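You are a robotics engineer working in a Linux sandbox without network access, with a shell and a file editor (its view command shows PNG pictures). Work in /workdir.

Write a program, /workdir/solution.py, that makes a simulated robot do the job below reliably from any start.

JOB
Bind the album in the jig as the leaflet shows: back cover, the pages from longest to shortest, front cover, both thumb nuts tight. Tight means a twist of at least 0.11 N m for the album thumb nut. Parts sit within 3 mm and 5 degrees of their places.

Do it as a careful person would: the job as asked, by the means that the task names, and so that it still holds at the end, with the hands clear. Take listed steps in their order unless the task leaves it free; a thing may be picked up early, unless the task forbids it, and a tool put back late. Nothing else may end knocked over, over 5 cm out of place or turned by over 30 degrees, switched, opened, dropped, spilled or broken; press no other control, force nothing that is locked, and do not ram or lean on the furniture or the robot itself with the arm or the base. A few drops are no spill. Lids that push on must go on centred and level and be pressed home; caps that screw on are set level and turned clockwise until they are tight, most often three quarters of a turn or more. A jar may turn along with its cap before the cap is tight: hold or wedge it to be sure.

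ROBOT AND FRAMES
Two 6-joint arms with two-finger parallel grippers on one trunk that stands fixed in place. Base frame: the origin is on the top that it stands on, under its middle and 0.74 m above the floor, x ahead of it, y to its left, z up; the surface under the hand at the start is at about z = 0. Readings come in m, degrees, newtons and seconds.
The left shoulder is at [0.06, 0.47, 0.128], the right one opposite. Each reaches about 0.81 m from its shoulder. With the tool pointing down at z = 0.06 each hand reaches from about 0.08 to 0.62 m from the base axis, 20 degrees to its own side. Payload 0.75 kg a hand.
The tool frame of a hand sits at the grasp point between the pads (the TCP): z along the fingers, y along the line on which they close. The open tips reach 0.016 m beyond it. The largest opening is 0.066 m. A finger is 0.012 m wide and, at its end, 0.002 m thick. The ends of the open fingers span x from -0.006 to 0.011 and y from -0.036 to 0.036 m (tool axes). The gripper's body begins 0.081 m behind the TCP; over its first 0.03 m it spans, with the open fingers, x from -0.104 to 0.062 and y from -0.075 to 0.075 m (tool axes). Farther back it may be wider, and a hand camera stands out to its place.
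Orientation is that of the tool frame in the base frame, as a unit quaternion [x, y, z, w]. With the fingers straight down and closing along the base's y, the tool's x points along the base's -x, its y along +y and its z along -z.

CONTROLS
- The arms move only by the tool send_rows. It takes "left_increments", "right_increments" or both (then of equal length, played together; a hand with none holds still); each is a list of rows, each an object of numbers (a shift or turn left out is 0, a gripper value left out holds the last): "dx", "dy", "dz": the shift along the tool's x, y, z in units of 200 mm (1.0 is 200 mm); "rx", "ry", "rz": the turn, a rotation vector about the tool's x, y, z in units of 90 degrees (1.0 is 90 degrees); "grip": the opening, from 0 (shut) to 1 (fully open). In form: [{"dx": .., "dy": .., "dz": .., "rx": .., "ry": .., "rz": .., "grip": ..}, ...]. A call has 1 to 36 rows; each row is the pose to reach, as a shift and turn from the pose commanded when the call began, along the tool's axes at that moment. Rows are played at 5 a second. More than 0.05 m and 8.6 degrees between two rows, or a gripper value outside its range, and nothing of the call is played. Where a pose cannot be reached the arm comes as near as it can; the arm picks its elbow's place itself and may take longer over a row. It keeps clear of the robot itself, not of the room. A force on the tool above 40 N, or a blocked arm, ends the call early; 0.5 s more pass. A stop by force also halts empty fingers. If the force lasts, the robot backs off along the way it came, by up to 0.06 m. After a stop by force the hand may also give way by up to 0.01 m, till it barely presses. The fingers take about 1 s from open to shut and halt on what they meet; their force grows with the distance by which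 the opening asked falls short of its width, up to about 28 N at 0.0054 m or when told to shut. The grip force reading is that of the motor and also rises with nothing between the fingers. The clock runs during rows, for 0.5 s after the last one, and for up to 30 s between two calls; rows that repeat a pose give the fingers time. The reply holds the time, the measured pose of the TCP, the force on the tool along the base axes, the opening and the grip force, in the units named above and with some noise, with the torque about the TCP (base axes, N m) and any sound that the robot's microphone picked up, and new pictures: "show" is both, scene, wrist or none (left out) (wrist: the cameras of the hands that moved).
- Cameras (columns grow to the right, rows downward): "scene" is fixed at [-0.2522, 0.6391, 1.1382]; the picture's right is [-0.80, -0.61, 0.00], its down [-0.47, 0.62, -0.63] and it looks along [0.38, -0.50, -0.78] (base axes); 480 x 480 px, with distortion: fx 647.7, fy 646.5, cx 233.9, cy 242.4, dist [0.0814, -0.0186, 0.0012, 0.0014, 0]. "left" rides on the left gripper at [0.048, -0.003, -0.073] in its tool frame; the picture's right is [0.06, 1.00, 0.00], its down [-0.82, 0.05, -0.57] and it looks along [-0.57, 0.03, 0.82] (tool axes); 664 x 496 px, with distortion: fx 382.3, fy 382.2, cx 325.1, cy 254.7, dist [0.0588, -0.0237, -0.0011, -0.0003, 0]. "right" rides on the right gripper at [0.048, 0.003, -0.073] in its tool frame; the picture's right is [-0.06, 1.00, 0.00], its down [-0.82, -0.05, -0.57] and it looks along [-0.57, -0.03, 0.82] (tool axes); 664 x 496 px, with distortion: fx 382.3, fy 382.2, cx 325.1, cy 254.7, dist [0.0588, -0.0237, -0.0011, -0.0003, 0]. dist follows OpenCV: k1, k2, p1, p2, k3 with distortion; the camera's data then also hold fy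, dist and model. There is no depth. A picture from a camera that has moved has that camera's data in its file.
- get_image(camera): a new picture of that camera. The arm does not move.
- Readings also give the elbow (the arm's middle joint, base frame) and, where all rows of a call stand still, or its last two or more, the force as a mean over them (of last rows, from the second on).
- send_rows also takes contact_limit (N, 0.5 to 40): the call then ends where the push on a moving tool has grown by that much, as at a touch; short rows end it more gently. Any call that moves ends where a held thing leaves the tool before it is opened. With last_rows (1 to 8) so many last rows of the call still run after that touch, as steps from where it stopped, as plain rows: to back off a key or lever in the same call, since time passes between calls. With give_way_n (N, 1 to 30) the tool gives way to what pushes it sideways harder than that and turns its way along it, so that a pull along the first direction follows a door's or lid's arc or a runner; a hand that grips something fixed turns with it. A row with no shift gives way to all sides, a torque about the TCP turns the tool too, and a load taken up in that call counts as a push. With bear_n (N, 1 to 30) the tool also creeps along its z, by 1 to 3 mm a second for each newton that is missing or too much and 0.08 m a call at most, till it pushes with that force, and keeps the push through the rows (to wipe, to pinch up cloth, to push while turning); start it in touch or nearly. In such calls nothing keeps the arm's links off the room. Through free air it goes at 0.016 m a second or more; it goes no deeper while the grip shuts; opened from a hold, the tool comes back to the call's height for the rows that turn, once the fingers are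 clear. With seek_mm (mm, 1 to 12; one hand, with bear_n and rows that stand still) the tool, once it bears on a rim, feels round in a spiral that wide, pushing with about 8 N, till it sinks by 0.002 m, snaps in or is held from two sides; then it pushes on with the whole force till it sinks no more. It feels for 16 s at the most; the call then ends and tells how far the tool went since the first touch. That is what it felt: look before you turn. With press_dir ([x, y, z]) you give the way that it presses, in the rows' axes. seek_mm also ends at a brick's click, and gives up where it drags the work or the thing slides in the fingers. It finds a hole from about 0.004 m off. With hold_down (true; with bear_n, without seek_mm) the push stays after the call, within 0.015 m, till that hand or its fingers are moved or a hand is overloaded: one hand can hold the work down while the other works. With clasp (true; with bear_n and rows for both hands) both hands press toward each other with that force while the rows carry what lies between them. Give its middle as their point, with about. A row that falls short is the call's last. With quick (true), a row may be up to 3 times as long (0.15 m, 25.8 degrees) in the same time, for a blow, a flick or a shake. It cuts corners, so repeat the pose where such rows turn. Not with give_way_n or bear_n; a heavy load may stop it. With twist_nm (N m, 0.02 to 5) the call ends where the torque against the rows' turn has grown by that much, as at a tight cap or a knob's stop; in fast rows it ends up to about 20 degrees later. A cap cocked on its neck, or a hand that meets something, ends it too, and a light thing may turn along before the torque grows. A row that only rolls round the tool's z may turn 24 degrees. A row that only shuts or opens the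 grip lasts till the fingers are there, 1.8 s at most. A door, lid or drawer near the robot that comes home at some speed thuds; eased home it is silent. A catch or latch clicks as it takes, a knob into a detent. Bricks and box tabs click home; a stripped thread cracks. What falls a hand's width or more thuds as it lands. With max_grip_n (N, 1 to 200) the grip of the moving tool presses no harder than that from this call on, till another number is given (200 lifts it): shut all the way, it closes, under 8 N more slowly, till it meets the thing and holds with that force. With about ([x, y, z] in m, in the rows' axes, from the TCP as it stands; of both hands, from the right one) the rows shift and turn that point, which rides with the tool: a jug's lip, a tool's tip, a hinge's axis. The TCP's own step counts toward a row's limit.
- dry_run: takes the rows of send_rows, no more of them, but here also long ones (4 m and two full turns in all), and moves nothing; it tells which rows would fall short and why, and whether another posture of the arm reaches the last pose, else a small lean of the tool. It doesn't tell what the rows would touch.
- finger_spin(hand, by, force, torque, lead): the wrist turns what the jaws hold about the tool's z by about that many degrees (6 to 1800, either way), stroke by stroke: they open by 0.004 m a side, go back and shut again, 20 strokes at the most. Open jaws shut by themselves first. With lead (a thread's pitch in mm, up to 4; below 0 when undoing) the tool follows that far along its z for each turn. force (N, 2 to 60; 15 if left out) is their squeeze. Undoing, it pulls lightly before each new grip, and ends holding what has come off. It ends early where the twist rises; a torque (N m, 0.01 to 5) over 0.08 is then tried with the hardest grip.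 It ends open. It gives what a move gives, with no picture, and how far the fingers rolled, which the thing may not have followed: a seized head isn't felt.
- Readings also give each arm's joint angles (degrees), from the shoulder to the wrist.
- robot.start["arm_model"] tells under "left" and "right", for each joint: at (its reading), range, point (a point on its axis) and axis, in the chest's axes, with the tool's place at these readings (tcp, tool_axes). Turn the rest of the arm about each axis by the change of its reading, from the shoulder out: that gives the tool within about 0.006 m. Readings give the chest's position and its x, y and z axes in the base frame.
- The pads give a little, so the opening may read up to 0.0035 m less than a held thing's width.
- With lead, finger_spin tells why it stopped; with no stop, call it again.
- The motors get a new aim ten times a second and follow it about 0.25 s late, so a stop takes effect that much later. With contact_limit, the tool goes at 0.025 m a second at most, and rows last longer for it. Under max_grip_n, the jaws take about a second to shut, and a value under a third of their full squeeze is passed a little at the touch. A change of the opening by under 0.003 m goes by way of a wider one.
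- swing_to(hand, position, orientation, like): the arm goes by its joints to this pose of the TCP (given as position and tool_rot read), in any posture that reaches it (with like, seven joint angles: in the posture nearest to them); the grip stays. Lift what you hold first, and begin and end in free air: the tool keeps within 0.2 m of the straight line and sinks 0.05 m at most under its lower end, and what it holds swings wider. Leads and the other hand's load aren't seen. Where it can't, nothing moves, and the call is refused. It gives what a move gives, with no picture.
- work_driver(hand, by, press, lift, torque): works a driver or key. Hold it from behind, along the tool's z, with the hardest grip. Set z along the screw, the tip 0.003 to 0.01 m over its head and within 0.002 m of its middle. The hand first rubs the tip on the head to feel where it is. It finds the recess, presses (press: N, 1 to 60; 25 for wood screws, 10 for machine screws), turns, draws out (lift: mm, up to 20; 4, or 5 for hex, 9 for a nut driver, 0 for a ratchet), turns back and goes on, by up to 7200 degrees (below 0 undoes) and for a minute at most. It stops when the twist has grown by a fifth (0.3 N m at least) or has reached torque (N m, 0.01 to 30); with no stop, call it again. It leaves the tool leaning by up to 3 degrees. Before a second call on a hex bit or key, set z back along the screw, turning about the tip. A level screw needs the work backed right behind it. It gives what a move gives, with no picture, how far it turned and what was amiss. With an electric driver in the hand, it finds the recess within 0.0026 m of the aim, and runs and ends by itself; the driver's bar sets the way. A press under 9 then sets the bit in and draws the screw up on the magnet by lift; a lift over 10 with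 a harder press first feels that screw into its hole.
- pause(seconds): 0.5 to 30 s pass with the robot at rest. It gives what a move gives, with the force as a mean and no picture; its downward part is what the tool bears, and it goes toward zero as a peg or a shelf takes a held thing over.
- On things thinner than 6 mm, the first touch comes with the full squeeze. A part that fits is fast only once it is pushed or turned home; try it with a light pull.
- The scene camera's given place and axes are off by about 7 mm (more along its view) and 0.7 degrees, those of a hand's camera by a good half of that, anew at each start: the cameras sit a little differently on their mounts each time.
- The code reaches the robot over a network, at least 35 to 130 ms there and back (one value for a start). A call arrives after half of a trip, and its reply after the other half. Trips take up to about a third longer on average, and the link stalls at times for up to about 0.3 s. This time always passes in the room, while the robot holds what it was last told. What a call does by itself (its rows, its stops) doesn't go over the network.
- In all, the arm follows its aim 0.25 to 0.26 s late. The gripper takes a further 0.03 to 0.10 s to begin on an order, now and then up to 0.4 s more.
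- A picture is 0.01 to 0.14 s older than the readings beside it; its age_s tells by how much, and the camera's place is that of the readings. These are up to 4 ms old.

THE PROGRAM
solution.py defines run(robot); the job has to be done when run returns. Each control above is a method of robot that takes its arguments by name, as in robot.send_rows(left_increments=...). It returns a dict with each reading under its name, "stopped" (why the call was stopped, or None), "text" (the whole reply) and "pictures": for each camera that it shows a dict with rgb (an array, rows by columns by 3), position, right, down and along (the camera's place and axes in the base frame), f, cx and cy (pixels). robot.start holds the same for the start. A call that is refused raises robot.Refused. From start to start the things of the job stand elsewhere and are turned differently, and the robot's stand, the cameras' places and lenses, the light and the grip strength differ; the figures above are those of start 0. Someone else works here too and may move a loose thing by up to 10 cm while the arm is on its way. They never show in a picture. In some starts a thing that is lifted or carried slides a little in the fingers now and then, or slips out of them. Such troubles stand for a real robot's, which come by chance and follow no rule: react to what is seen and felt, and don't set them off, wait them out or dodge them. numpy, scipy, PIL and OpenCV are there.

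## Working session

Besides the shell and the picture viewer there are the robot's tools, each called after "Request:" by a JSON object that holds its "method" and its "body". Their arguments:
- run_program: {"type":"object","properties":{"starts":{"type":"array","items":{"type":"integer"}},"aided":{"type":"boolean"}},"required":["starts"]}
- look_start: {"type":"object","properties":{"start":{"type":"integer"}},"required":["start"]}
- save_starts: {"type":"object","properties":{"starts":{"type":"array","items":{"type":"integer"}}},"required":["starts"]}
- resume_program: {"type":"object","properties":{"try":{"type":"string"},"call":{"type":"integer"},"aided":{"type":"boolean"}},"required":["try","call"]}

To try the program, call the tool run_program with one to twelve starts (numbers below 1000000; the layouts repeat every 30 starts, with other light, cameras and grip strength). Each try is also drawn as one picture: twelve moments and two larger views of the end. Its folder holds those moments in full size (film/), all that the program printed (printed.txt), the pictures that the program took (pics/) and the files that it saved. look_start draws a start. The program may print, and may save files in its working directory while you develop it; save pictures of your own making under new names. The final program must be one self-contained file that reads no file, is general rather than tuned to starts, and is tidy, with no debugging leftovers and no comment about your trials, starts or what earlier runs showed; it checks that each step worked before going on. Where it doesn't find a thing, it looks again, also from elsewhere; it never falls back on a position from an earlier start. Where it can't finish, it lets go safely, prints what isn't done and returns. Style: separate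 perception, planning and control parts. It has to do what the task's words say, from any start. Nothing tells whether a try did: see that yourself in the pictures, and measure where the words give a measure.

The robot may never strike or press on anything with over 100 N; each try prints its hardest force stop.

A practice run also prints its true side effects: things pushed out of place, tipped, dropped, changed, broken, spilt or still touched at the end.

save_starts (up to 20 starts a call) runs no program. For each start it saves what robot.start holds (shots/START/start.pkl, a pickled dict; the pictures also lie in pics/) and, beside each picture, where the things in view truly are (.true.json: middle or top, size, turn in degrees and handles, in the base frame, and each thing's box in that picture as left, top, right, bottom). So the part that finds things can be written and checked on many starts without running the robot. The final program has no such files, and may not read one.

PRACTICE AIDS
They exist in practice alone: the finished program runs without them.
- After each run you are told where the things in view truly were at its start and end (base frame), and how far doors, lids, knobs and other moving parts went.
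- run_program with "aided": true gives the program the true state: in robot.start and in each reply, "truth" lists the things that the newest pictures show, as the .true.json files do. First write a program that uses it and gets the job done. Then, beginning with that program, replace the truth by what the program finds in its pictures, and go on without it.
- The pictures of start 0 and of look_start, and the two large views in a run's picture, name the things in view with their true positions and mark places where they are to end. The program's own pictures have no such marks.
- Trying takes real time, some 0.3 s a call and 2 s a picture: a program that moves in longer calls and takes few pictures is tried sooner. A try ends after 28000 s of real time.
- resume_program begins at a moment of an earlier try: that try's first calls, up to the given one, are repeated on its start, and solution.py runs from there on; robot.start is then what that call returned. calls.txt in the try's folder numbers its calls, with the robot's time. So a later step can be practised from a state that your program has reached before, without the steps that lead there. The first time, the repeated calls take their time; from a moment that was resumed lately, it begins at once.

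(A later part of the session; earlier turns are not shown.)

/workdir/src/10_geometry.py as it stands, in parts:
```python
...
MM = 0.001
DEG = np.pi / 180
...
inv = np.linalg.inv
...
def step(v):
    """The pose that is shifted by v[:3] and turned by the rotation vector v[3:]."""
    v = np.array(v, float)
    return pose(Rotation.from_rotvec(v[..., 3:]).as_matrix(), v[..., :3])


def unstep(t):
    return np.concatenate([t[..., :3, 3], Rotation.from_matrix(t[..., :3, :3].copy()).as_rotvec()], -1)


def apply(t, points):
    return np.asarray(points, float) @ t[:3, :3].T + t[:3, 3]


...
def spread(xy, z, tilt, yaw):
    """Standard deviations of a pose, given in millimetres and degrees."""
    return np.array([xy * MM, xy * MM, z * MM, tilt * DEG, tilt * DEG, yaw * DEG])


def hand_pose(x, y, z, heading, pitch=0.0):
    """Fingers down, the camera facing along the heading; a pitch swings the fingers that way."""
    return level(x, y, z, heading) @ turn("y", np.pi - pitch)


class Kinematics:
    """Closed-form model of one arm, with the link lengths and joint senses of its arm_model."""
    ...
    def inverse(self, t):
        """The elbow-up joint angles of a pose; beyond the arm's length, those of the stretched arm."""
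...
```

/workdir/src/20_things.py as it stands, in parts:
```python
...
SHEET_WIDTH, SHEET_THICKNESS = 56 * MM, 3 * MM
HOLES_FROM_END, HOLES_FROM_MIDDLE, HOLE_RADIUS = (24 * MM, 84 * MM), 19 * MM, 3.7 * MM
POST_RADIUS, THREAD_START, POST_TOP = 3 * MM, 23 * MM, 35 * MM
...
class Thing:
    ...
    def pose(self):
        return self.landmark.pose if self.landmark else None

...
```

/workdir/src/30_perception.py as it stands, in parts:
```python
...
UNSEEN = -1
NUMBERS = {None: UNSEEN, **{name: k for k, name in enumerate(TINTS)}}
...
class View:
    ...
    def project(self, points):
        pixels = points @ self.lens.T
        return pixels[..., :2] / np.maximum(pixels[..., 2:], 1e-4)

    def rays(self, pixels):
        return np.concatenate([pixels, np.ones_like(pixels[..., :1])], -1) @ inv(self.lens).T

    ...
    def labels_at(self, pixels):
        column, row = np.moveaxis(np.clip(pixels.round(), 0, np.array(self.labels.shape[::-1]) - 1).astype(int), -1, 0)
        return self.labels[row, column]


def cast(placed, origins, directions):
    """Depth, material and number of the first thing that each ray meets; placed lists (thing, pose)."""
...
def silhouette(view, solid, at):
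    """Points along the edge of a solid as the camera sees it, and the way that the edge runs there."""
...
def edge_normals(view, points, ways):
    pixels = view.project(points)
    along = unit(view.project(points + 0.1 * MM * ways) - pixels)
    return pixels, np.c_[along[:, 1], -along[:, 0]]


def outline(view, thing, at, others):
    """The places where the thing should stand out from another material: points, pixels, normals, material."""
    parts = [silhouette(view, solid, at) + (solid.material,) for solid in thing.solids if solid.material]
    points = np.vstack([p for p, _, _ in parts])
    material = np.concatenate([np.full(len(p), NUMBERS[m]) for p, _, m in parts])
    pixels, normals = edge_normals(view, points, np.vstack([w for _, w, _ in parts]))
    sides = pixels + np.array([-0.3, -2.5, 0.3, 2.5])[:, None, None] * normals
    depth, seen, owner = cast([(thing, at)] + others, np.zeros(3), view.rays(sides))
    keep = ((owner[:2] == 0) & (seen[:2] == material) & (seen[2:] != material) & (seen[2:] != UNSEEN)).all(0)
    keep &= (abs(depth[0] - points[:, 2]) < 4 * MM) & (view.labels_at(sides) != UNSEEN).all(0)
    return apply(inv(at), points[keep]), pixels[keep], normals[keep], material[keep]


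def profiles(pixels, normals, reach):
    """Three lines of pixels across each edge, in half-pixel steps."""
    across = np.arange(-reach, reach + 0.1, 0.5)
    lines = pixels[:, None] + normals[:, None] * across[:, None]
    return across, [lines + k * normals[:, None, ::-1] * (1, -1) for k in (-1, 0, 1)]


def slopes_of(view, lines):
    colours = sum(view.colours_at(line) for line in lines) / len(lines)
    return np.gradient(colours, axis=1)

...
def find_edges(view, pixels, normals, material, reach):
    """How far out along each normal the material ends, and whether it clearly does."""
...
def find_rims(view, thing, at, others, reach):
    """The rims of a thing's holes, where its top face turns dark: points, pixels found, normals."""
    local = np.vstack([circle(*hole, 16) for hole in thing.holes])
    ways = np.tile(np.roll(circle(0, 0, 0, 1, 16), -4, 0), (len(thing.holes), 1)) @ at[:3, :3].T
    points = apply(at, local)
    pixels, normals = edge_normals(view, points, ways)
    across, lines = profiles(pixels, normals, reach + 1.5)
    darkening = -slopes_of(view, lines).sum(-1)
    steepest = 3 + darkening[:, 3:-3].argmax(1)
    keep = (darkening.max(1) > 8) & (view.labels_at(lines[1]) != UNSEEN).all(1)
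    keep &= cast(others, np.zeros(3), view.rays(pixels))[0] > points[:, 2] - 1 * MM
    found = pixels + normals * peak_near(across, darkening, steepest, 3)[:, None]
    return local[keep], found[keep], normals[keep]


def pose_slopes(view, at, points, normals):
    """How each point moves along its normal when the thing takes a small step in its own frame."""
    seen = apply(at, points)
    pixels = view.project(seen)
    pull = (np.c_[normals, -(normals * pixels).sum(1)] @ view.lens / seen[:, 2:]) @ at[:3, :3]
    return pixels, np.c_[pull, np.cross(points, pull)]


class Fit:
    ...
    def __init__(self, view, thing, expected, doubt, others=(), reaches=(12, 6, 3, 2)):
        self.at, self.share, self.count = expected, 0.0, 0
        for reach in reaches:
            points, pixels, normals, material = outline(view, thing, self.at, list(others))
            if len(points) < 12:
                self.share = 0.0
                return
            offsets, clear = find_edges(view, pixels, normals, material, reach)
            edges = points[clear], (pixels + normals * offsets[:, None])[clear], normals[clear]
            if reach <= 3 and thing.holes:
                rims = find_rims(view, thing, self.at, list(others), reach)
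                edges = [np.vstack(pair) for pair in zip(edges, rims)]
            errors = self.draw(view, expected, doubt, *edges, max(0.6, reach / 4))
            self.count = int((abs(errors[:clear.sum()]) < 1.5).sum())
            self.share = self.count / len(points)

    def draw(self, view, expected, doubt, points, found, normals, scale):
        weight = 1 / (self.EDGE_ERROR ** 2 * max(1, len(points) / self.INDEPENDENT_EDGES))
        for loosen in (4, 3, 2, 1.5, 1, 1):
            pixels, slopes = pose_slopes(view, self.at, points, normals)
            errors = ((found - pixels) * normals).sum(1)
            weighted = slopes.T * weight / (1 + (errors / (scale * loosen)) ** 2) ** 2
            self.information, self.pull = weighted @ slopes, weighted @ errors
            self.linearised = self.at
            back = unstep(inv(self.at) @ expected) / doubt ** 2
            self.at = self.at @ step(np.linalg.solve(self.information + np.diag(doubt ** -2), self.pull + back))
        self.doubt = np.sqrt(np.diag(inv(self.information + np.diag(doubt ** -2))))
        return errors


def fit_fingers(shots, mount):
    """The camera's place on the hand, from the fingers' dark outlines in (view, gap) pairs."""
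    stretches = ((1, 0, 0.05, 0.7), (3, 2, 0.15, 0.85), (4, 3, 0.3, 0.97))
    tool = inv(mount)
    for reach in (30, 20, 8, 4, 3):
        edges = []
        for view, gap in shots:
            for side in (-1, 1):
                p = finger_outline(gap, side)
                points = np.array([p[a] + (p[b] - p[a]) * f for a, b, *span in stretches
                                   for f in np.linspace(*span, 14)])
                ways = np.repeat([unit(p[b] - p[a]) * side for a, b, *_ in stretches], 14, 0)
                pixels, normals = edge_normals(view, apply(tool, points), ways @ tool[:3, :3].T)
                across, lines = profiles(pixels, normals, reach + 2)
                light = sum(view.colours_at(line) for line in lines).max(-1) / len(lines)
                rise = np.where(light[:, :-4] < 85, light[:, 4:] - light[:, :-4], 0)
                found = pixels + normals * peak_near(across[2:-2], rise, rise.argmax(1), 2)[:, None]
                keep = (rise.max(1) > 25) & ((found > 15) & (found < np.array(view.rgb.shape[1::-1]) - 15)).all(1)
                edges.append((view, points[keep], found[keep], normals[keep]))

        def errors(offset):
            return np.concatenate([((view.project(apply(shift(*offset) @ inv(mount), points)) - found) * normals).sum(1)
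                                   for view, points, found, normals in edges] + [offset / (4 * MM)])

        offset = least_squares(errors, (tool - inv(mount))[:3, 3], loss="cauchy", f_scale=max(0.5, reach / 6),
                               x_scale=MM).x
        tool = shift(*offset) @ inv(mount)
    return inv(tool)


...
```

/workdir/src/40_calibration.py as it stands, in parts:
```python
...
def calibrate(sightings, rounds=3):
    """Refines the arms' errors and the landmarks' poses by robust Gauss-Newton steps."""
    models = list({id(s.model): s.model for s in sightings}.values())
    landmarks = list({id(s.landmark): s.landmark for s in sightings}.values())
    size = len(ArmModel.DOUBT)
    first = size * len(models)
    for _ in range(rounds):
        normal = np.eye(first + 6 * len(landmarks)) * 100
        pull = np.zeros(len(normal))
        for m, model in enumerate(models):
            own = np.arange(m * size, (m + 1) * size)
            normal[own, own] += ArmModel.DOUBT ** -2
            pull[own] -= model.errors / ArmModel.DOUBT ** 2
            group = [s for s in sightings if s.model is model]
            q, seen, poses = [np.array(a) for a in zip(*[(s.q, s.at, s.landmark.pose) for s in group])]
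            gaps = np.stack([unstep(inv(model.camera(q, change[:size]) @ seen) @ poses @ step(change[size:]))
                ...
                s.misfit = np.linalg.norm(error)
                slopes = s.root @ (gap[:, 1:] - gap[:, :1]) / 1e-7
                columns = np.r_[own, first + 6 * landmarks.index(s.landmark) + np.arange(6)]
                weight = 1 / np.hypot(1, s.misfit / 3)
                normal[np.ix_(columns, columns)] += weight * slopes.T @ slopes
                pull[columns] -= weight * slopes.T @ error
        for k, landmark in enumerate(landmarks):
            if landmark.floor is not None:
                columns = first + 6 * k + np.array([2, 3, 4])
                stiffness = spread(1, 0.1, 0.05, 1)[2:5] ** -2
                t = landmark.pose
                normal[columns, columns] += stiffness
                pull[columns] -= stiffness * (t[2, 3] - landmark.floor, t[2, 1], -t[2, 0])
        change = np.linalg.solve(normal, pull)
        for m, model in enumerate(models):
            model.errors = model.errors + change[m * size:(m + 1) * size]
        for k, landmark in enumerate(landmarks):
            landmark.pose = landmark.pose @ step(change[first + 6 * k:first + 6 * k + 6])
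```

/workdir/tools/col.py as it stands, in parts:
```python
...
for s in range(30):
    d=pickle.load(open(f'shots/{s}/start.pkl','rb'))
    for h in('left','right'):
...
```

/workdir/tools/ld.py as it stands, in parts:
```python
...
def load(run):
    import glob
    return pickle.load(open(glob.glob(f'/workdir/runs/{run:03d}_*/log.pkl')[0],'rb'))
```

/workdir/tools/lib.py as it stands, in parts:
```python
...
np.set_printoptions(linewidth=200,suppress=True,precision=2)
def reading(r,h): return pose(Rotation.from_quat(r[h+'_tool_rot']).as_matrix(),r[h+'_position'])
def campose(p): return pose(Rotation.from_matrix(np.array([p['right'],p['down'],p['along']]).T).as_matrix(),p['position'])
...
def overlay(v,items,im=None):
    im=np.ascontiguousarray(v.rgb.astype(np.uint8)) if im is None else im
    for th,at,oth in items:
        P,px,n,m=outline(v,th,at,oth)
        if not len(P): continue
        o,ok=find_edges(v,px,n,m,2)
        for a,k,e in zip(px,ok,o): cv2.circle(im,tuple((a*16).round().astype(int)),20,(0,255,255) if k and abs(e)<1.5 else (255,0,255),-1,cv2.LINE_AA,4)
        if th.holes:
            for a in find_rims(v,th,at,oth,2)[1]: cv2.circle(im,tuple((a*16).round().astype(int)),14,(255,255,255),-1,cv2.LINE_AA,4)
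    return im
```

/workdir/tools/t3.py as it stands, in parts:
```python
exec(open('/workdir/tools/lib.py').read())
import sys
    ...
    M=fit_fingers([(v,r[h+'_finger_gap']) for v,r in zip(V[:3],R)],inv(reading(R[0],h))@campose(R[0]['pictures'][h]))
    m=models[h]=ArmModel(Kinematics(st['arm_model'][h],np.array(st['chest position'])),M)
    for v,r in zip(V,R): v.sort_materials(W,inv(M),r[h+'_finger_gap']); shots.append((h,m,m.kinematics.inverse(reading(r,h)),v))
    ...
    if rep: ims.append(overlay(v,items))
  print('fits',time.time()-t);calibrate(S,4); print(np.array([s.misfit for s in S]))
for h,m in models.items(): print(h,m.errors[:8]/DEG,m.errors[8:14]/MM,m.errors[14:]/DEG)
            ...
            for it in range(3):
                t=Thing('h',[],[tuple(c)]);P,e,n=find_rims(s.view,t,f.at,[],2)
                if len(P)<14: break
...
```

View /workdir/view/m.png

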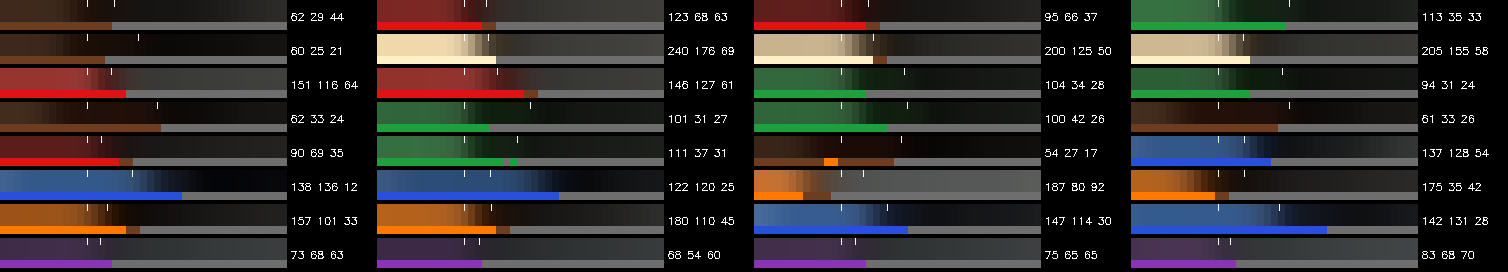

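```bash
cd /workdir; python3 - <<'E'
p='src/30_perception.py';s=open(p).read()
a=s.index("def outline(");b=s.index("def profiles(")
s=s[:a]+'''def outline(view, thing, at, others):
    """Where the thing should stand out from another material: points, pixels, normals, material and slack.

    A narrow side face may be as light as the top or as dark as the shade below it. There the edge is
    expected half way up the side, with more slack."""
    parts = [silhouette(view, solid, at) + (solid,) for solid in thing.solids if solid.material]
    points = np.vstack([p for p, _, _ in parts])
    material, top = np.vstack([np.tile((NUMBERS[solid.material], solid.points[:, 2].max()), (len(p), 1))
                               for p, _, solid in parts]).T
    pixels, normals = edge_normals(view, points, np.vstack([w for _, w, _ in parts]))
    sides = pixels + np.array([-0.3, -2.5, 0.3, 2.5])[:, None, None] * normals
    depth, seen, owner = cast([(thing, at)] + others, np.zeros(3), view.rays(sides))
    keep = ((owner[:2] == 0) & (seen[:2] == material) & (seen[2:] != material) & (seen[2:] != UNSEEN)).all(0)
    keep &= (abs(depth[0] - points[:, 2]) < 4 * MM) & (view.labels_at(sides) != UNSEEN).all(0)
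    points = apply(inv(at), points)
    side = ((pixels - view.project(apply(at, np.c_[points[:, :2], top]))) * normals).sum(1)
    side[(side < 0) | (side > 6)] = 0
    points[:, 2] += np.where(side > 0, top - points[:, 2], 0) / 2
    pixels = view.project(apply(at, points))
    return points[keep], pixels[keep], normals[keep], material[keep], np.hypot(1, side[keep])


'''+s[b:]
a=s.index("        for reach in reaches:");b=s.index("def fit_fingers")
s=s[:a]+'''        for reach in reaches:
            points, pixels, normals, material, slack = outline(view, thing, self.at, list(others))
            if len(points) < 12:
                self.share = 0.0
                return
            offsets, clear = find_edges(view, pixels, normals, material, reach + 1)
            edges = [a[clear] for a in (points, pixels + normals * offsets[:, None], normals, slack)]
            if reach <= 3 and thing.holes:
                rims = find_rims(view, thing, self.at, list(others), reach)
                edges = [np.concatenate(pair) for pair in zip(edges, rims)]
            errors = self.draw(view, expected, doubt, *edges, max(0.6, reach / 4))
            self.count = int((abs(errors[:clear.sum()]) < 1.5).sum())
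            self.share = self.count / len(points)

    def draw(self, view, expected, doubt, points, found, normals, slack, scale):
        weight = 1 / ((self.EDGE_ERROR * slack) ** 2 * max(1, len(points) / self.INDEPENDENT_EDGES))
        for loosen in (4, 3, 2, 1.5, 1, 1):
            pixels, slopes = pose_slopes(view, self.at, points, normals)
            errors = ((found - pixels) * normals).sum(1)
            weighted = slopes.T * weight / (1 + (errors / (scale * loosen * slack)) ** 2) ** 2
            self.information, self.pull = weighted @ slopes, weighted @ errors
            self.linearised = self.at
            back = unstep(inv(self.at) @ expected) / doubt ** 2
            self.at = self.at @ step(np.linalg.solve(self.information + np.diag(doubt ** -2), self.pull + back))
        self.doubt = np.sqrt(np.diag(inv(self.information + np.diag(doubt ** -2))))
        return errors / slack


'''+s[b:]
s=s.replace("points, pixels found, normals.","points, pixels found, normals and slack.").replace("return local[keep], found[keep], normals[keep]","return local[keep], found[keep], normals[keep], np.full(keep.sum(), 1.3)")
open(p,'w').write(s)
p='src/20_things.py';s=open(p).read();s=s.replace("3.7 * MM","3.85 * MM");open(p,'w').write(s)
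p='tools/lib.py';s=open(p).read();s=s.replace("P,px,n,m=outline","P,px,n,m,sl=outline").replace("o,ok=find_edges(v,px,n,m,2)","o,ok=find_edges(v,px,n,m,3);o/=sl");open(p,'w').write(s)
p='tools/t3.py';s=open(p).read();s=s[:s.index("rows=[]")].replace("P,e,n=find_rims","P,e,n,_=find_rims")
s=s.replace("calibrate(S,4); print(np.array([s.misfit for s in S]))","calibrate(S,4); print(np.percentile([s.misfit for s in S],[25,50,75,90,100]),[m.errors[0]/DEG for m in models.values()],[(s.name,s.model is models['left'],s.fit.count) for s in S if s.name=='jig'])")
open(p,'w').write(s)
E
python3 tools/t3.py 006_start2 | tail -48
```

```text
2 left back 0.48 1.00 135 1.00 | red  0.86 1.00 140 1.00* | fron 0.78 1.00 107 0.50*
3 left gree 0.43 1.00 56 0.00 | red  0.80 1.00 146 1.00* | fron 0.79 1.00 142 1.00*
4 left gree 0.42 0.98 50 0.00 | red  0.79 1.00 148 1.00* | fron 0.80 1.00 142 1.00*
5 left gree 0.44 0.98 57 0.00 | red  0.76 0.99 140 1.00* | fron 0.81 1.00 144 1.00*
6 left gree 0.50 1.00 62 0.00 | red  0.80 1.00 140 1.00* | fron 0.82 1.00 135 1.00*
7 right purp 0.57 0.99 141 0.50* | blue 0.60 0.95 104 0.00 | oran 0.90 1.00 152 0.94* | fron 0.46 0.90 54 0.00
8 right purp 0.53 1.00 104 1.00* | blue 0.83 0.99 127 1.00* | oran 0.84 1.00 129 1.00* | fron 0.42 0.57 29 0.00 | jig 0.53 0.93 75 1.00*
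9 right purp 0.75 1.00 133 1.00* | yell 0.32 0.91 40 0.00 | oran 0.80 1.00 112 0.50*
10 right purp 0.71 1.00 129 0.50* | blue 0.32 1.00 37 0.00 | yell 0.32 1.00 43 0.00 | oran 0.77 1.00 112 0.50*
11 right purp 0.73 1.00 131 1.00* | blue 0.33 1.00 41 0.00 | oran 0.85 1.00 123 1.00*
12 right purp 0.78 1.00 135 1.00* | blue 0.30 1.00 37 0.00 | yell 0.38 0.98 45 0.00 | oran 0.82 1.00 124 0.69*
39.24261116981506
0.37979555130004883 [3.98 5.57 0.99 0.66 0.63 0.45 0.77 0.33 0.62 0.41 0.59 0.65 0.47 0.4  0.91 0.39 1.47 1.48 1.03 2.04 1.02 3.22 0.54 0.31 1.06 0.69 0.47 0.51 0.6  0.71]
fits 8.662995338439941
[0.69 1.06 1.87 2.6  7.18] [np.float64(0.41969771339814094), np.float64(1.2607853505387225)] [('jig', False, 64)]
fits 12.282537460327148
[0.7  1.04 1.91 2.73 7.06] [np.float64(0.5647019260985376), np.float64(1.3554020802235147)] [('jig', False, 68)]
left [ 0.56  0.96 -1.21  0.14  3.64 -2.68 -0.29  0.42] [-0.03 -0.04 -0.29 -0.39  0.31 -0.99] [-0.3  -0.09  0.03]
right [ 1.36  1.41 -1.54 -3.23 -1.15  5.91 -0.31  0.39] [-0.09  0.03  1.87 -0.05 -0.04 -1.46] [-0.05  0.07  0.06]
back cover [-11.46  -2.48] -4.0 -3.0
purple page [6.9  0.96] -3.4 -3.0
blue page [6.99 1.4 ] -3.6 -3.0
green page [-8.91 -3.47] -3.6 -3.0
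orange page [6.28 1.04] -3.5 -3.0
red page [-10.04  -3.1 ] -3.8 -3.0
front cover [-8.92 -3.04] -3.9 -3.0
jig [6.21 2.53] 90.3 -90.0
purple page 0 12 [-0.31  0.28  0.    0.02] [0.47 0.1  0.   0.05]
purple page 1 25 [-0.65  0.14  0.    0.02] [0.36 0.08 0.   0.03]
blue page 0 2 [-0.14 -0.05  0.   -0.02] [0.06 0.05 0.   0.11]
green page 0 2 [-0.15 -0.4   0.   -0.04] [0.06 0.11 0.   0.01]
green page 1 4 [ 0.07 -0.18  0.   -0.05] [0.24 0.09 0.   0.03]
orange page 0 22 [ 0.11 -0.03  0.    0.02] [0.15 0.04 0.   0.01]
orange page 1 9 [ 0.03  0.05  0.   -0.03] [0.08 0.08 0.   0.03]
red page 0 24 [-0.06  0.16  0.    0.12] [0.09 0.1  0.   0.02]
red page 1 25 [0.08 0.06 0.   0.04] [0.06 0.12 0.   0.02]
front cover 0 23 [-0.14  0.02  0.    0.03] [0.08 0.06 0.   0.03]
front cover 1 22 [-0.05  0.02  0.    0.  ] [0.07 0.07 0.   0.02]
back cover 4.1 125 0.95 [-0.28  1.02 -0.9   0.81 -0.1  -0.04] [0.12 0.29 0.49 0.26 0.19 0.15]
green page 5.3 81 0.96 [ 0.02 -0.67 -0.26 -1.96  0.04  0.32] [0.2  0.24 0.48 0.5  0.63 0.27]
back cover 4.8 127 0.96 [-0.01  0.26 -1.69  0.22  0.22  0.48] [0.3  0.31 0.5  0.2  0.19 0.18]
back cover 5.4 55 0.98 [ 1.43 -1.07 -1.82  0.97  0.57 -0.06] [1.4  0.92 1.41 0.72 0.83 0.58]
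back cover 5.4 135 1.00 [-0.39 -0.36 -2.04  1.02 -0.43  0.22] [0.09 0.3  0.28 0.25 0.17 0.21]
back cover 4.5 160 0.98 [-0.43 -0.37 -1.    0.88 -0.4  -0.04] [0.12 0.31 0.27 0.21 0.14 0.17]
back cover 4.2 34 0.97 [-0.15 -0.17  0.2   0.14 -0.15 -1.09] [0.97 1.21 1.79 0.99 0.93 0.65]
blue page 7.1 85 0.92 [ 0.09  0.27 -0.03  1.44  1.46  1.1 ] [0.44 0.6  0.76 0.31 0.39 0.35]
purple page 4.2 165 1.00 [-0.31 -0.47 -0.99 -0.94  0.49 -0.19] [0.13 0.15 0.25 0.35 0.26 0.16]
blue page 4.2 47 0.98 [ 0.06  0.14 -0.16  0.9   0.74  0.26] [0.36 0.57 0.83 0.47 0.68 0.41]
```

```bash
cd /workdir; python3 - <<'E'
p='src/40_calibration.py';s=open(p).read()
a=s.index("                columns = first + 6 * k + np.array([2, 3, 4])");b=s.index("        change = np.linalg.solve(normal, pull)")
s=s[:a]+'''                columns = first + 6 * k + np.arange(6)
                up, height = landmark.pose[2, :3], landmark.pose[2, 3]
                slopes = np.array([[*up, 0, 0, 0], [0, 0, 0, up[2], 0, -up[0]], [0, 0, 0, 0, up[2], -up[1]]])
                weighted = slopes.T / spread(1, 0.1, 0.05, 1)[2:5] ** 2
                normal[np.ix_(columns, columns)] += weighted @ slopes
                pull[columns] -= weighted @ (height - landmark.floor, up[1], -up[0])
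'''+s[b:]
s=s.replace("normal = np.eye(first + 6 * len(landmarks)) * 100","normal = np.eye(first + 6 * len(landmarks))")
open(p,'w').write(s)
E
cat > tools/t5.py <<'E'
exec(open('/workdir/tools/lib.py').read())
S=[pickle.load(open(f'shots/{s}/start.pkl','rb')) for s in range(30)]
for h in('left','right'):
    a=np.array([s[h+'_position'] for s in S]);print(h,a.min(0),a.max(0))
    k=Kinematics(S[0]['arm_model'][h],np.array(S[0]['chest position']));print(k.limits.T/DEG,k.sense,k.upper,k.fore,k.hand,k.crook/DEG,k.shoulder)
    print(np.array([Kinematics(s['arm_model'][h],np.array(s['chest position'])).shoulder for s in S]).std(0))
print(min(np.linalg.norm(np.subtract(s['left_position'],s['right_position'])[:2]) for s in S),min(s['left_position'][1]-s['right_position'][1] for s in S))
for r in(.15,.2,.25,.3,.4,.5,.55,.57,.58,.59):
    print(r,[ (k.inverse(hand_pose(.06+r,-.47,z,0))[[1,2,4]]/DEG).round() for z in(.03,.08,.15,.24)])
E
python3 tools/t5.py
```

```text
left [0.29 0.01 0.21] [0.43 0.33 0.26]
[[-175. -104.    2. -175. -105. -175.]
 [ 175.   70.  178.  175.  126.  175.]] [-1.  1.  1. -1.  1. -1.] 0.3058844533643157 0.29995401314201575 0.1997534911801136 11.227100130535563 [0.06 0.47 0.13]
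[0. 0. 0.]
right [ 0.28 -0.4   0.21] [ 0.43 -0.05  0.3 ]
[[-175. -104.    2. -175. -105. -175.]
 [ 175.   70.  178.  175.  126.  175.]] [1. 1. 1. 1. 1. 1.] 0.30588280415430763 0.30001509961930184 0.1997325676313747 11.235796635058437 [ 0.06 -0.47  0.13]
[0. 0. 0.]
0.22203668615794103 0.2202
0.15 [array([-26., 156.,  50.]), array([-34., 150.,  64.]), array([-40., 139.,  81.]), array([-40., 122.,  98.])]
0.2 [array([-15., 148.,  47.]), array([-23., 142.,  60.]), array([-29., 132.,  76.]), array([-30., 116.,  94.])]
0.25 [array([ -6., 138.,  47.]), array([-13., 134.,  59.]), array([-18., 124.,  74.]), array([-21., 109.,  92.])]
0.3 [array([  2., 128.,  49.]), array([ -4., 124.,  60.]), array([ -9., 115.,  74.]), array([-11., 100.,  91.])]
0.4 [array([ 18., 105.,  57.]), array([ 13., 101.,  65.]), array([ 9., 93., 78.]), array([ 8., 78., 94.])]
0.5 [array([35., 76., 69.]), array([32., 72., 76.]), array([30., 62., 88.]), array([ 34.,  38., 108.])]
0.55 [array([46., 56., 78.]), array([44., 51., 86.]), array([ 45.,  35., 100.]), array([ 49.,  11., 120.])]
0.57 [array([52., 45., 83.]), array([51., 38., 92.]), array([ 58.,  11., 111.]), array([ 50.,  11., 119.])]
0.58 [array([55., 38., 86.]), array([56., 28., 96.]), array([ 58.,  11., 111.]), array([ 51.,  11., 118.])]
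0.59 [array([60., 29., 91.]), array([ 64.,  11., 104.]), array([ 58.,  11., 111.]), array([ 51.,  11., 118.])]
```

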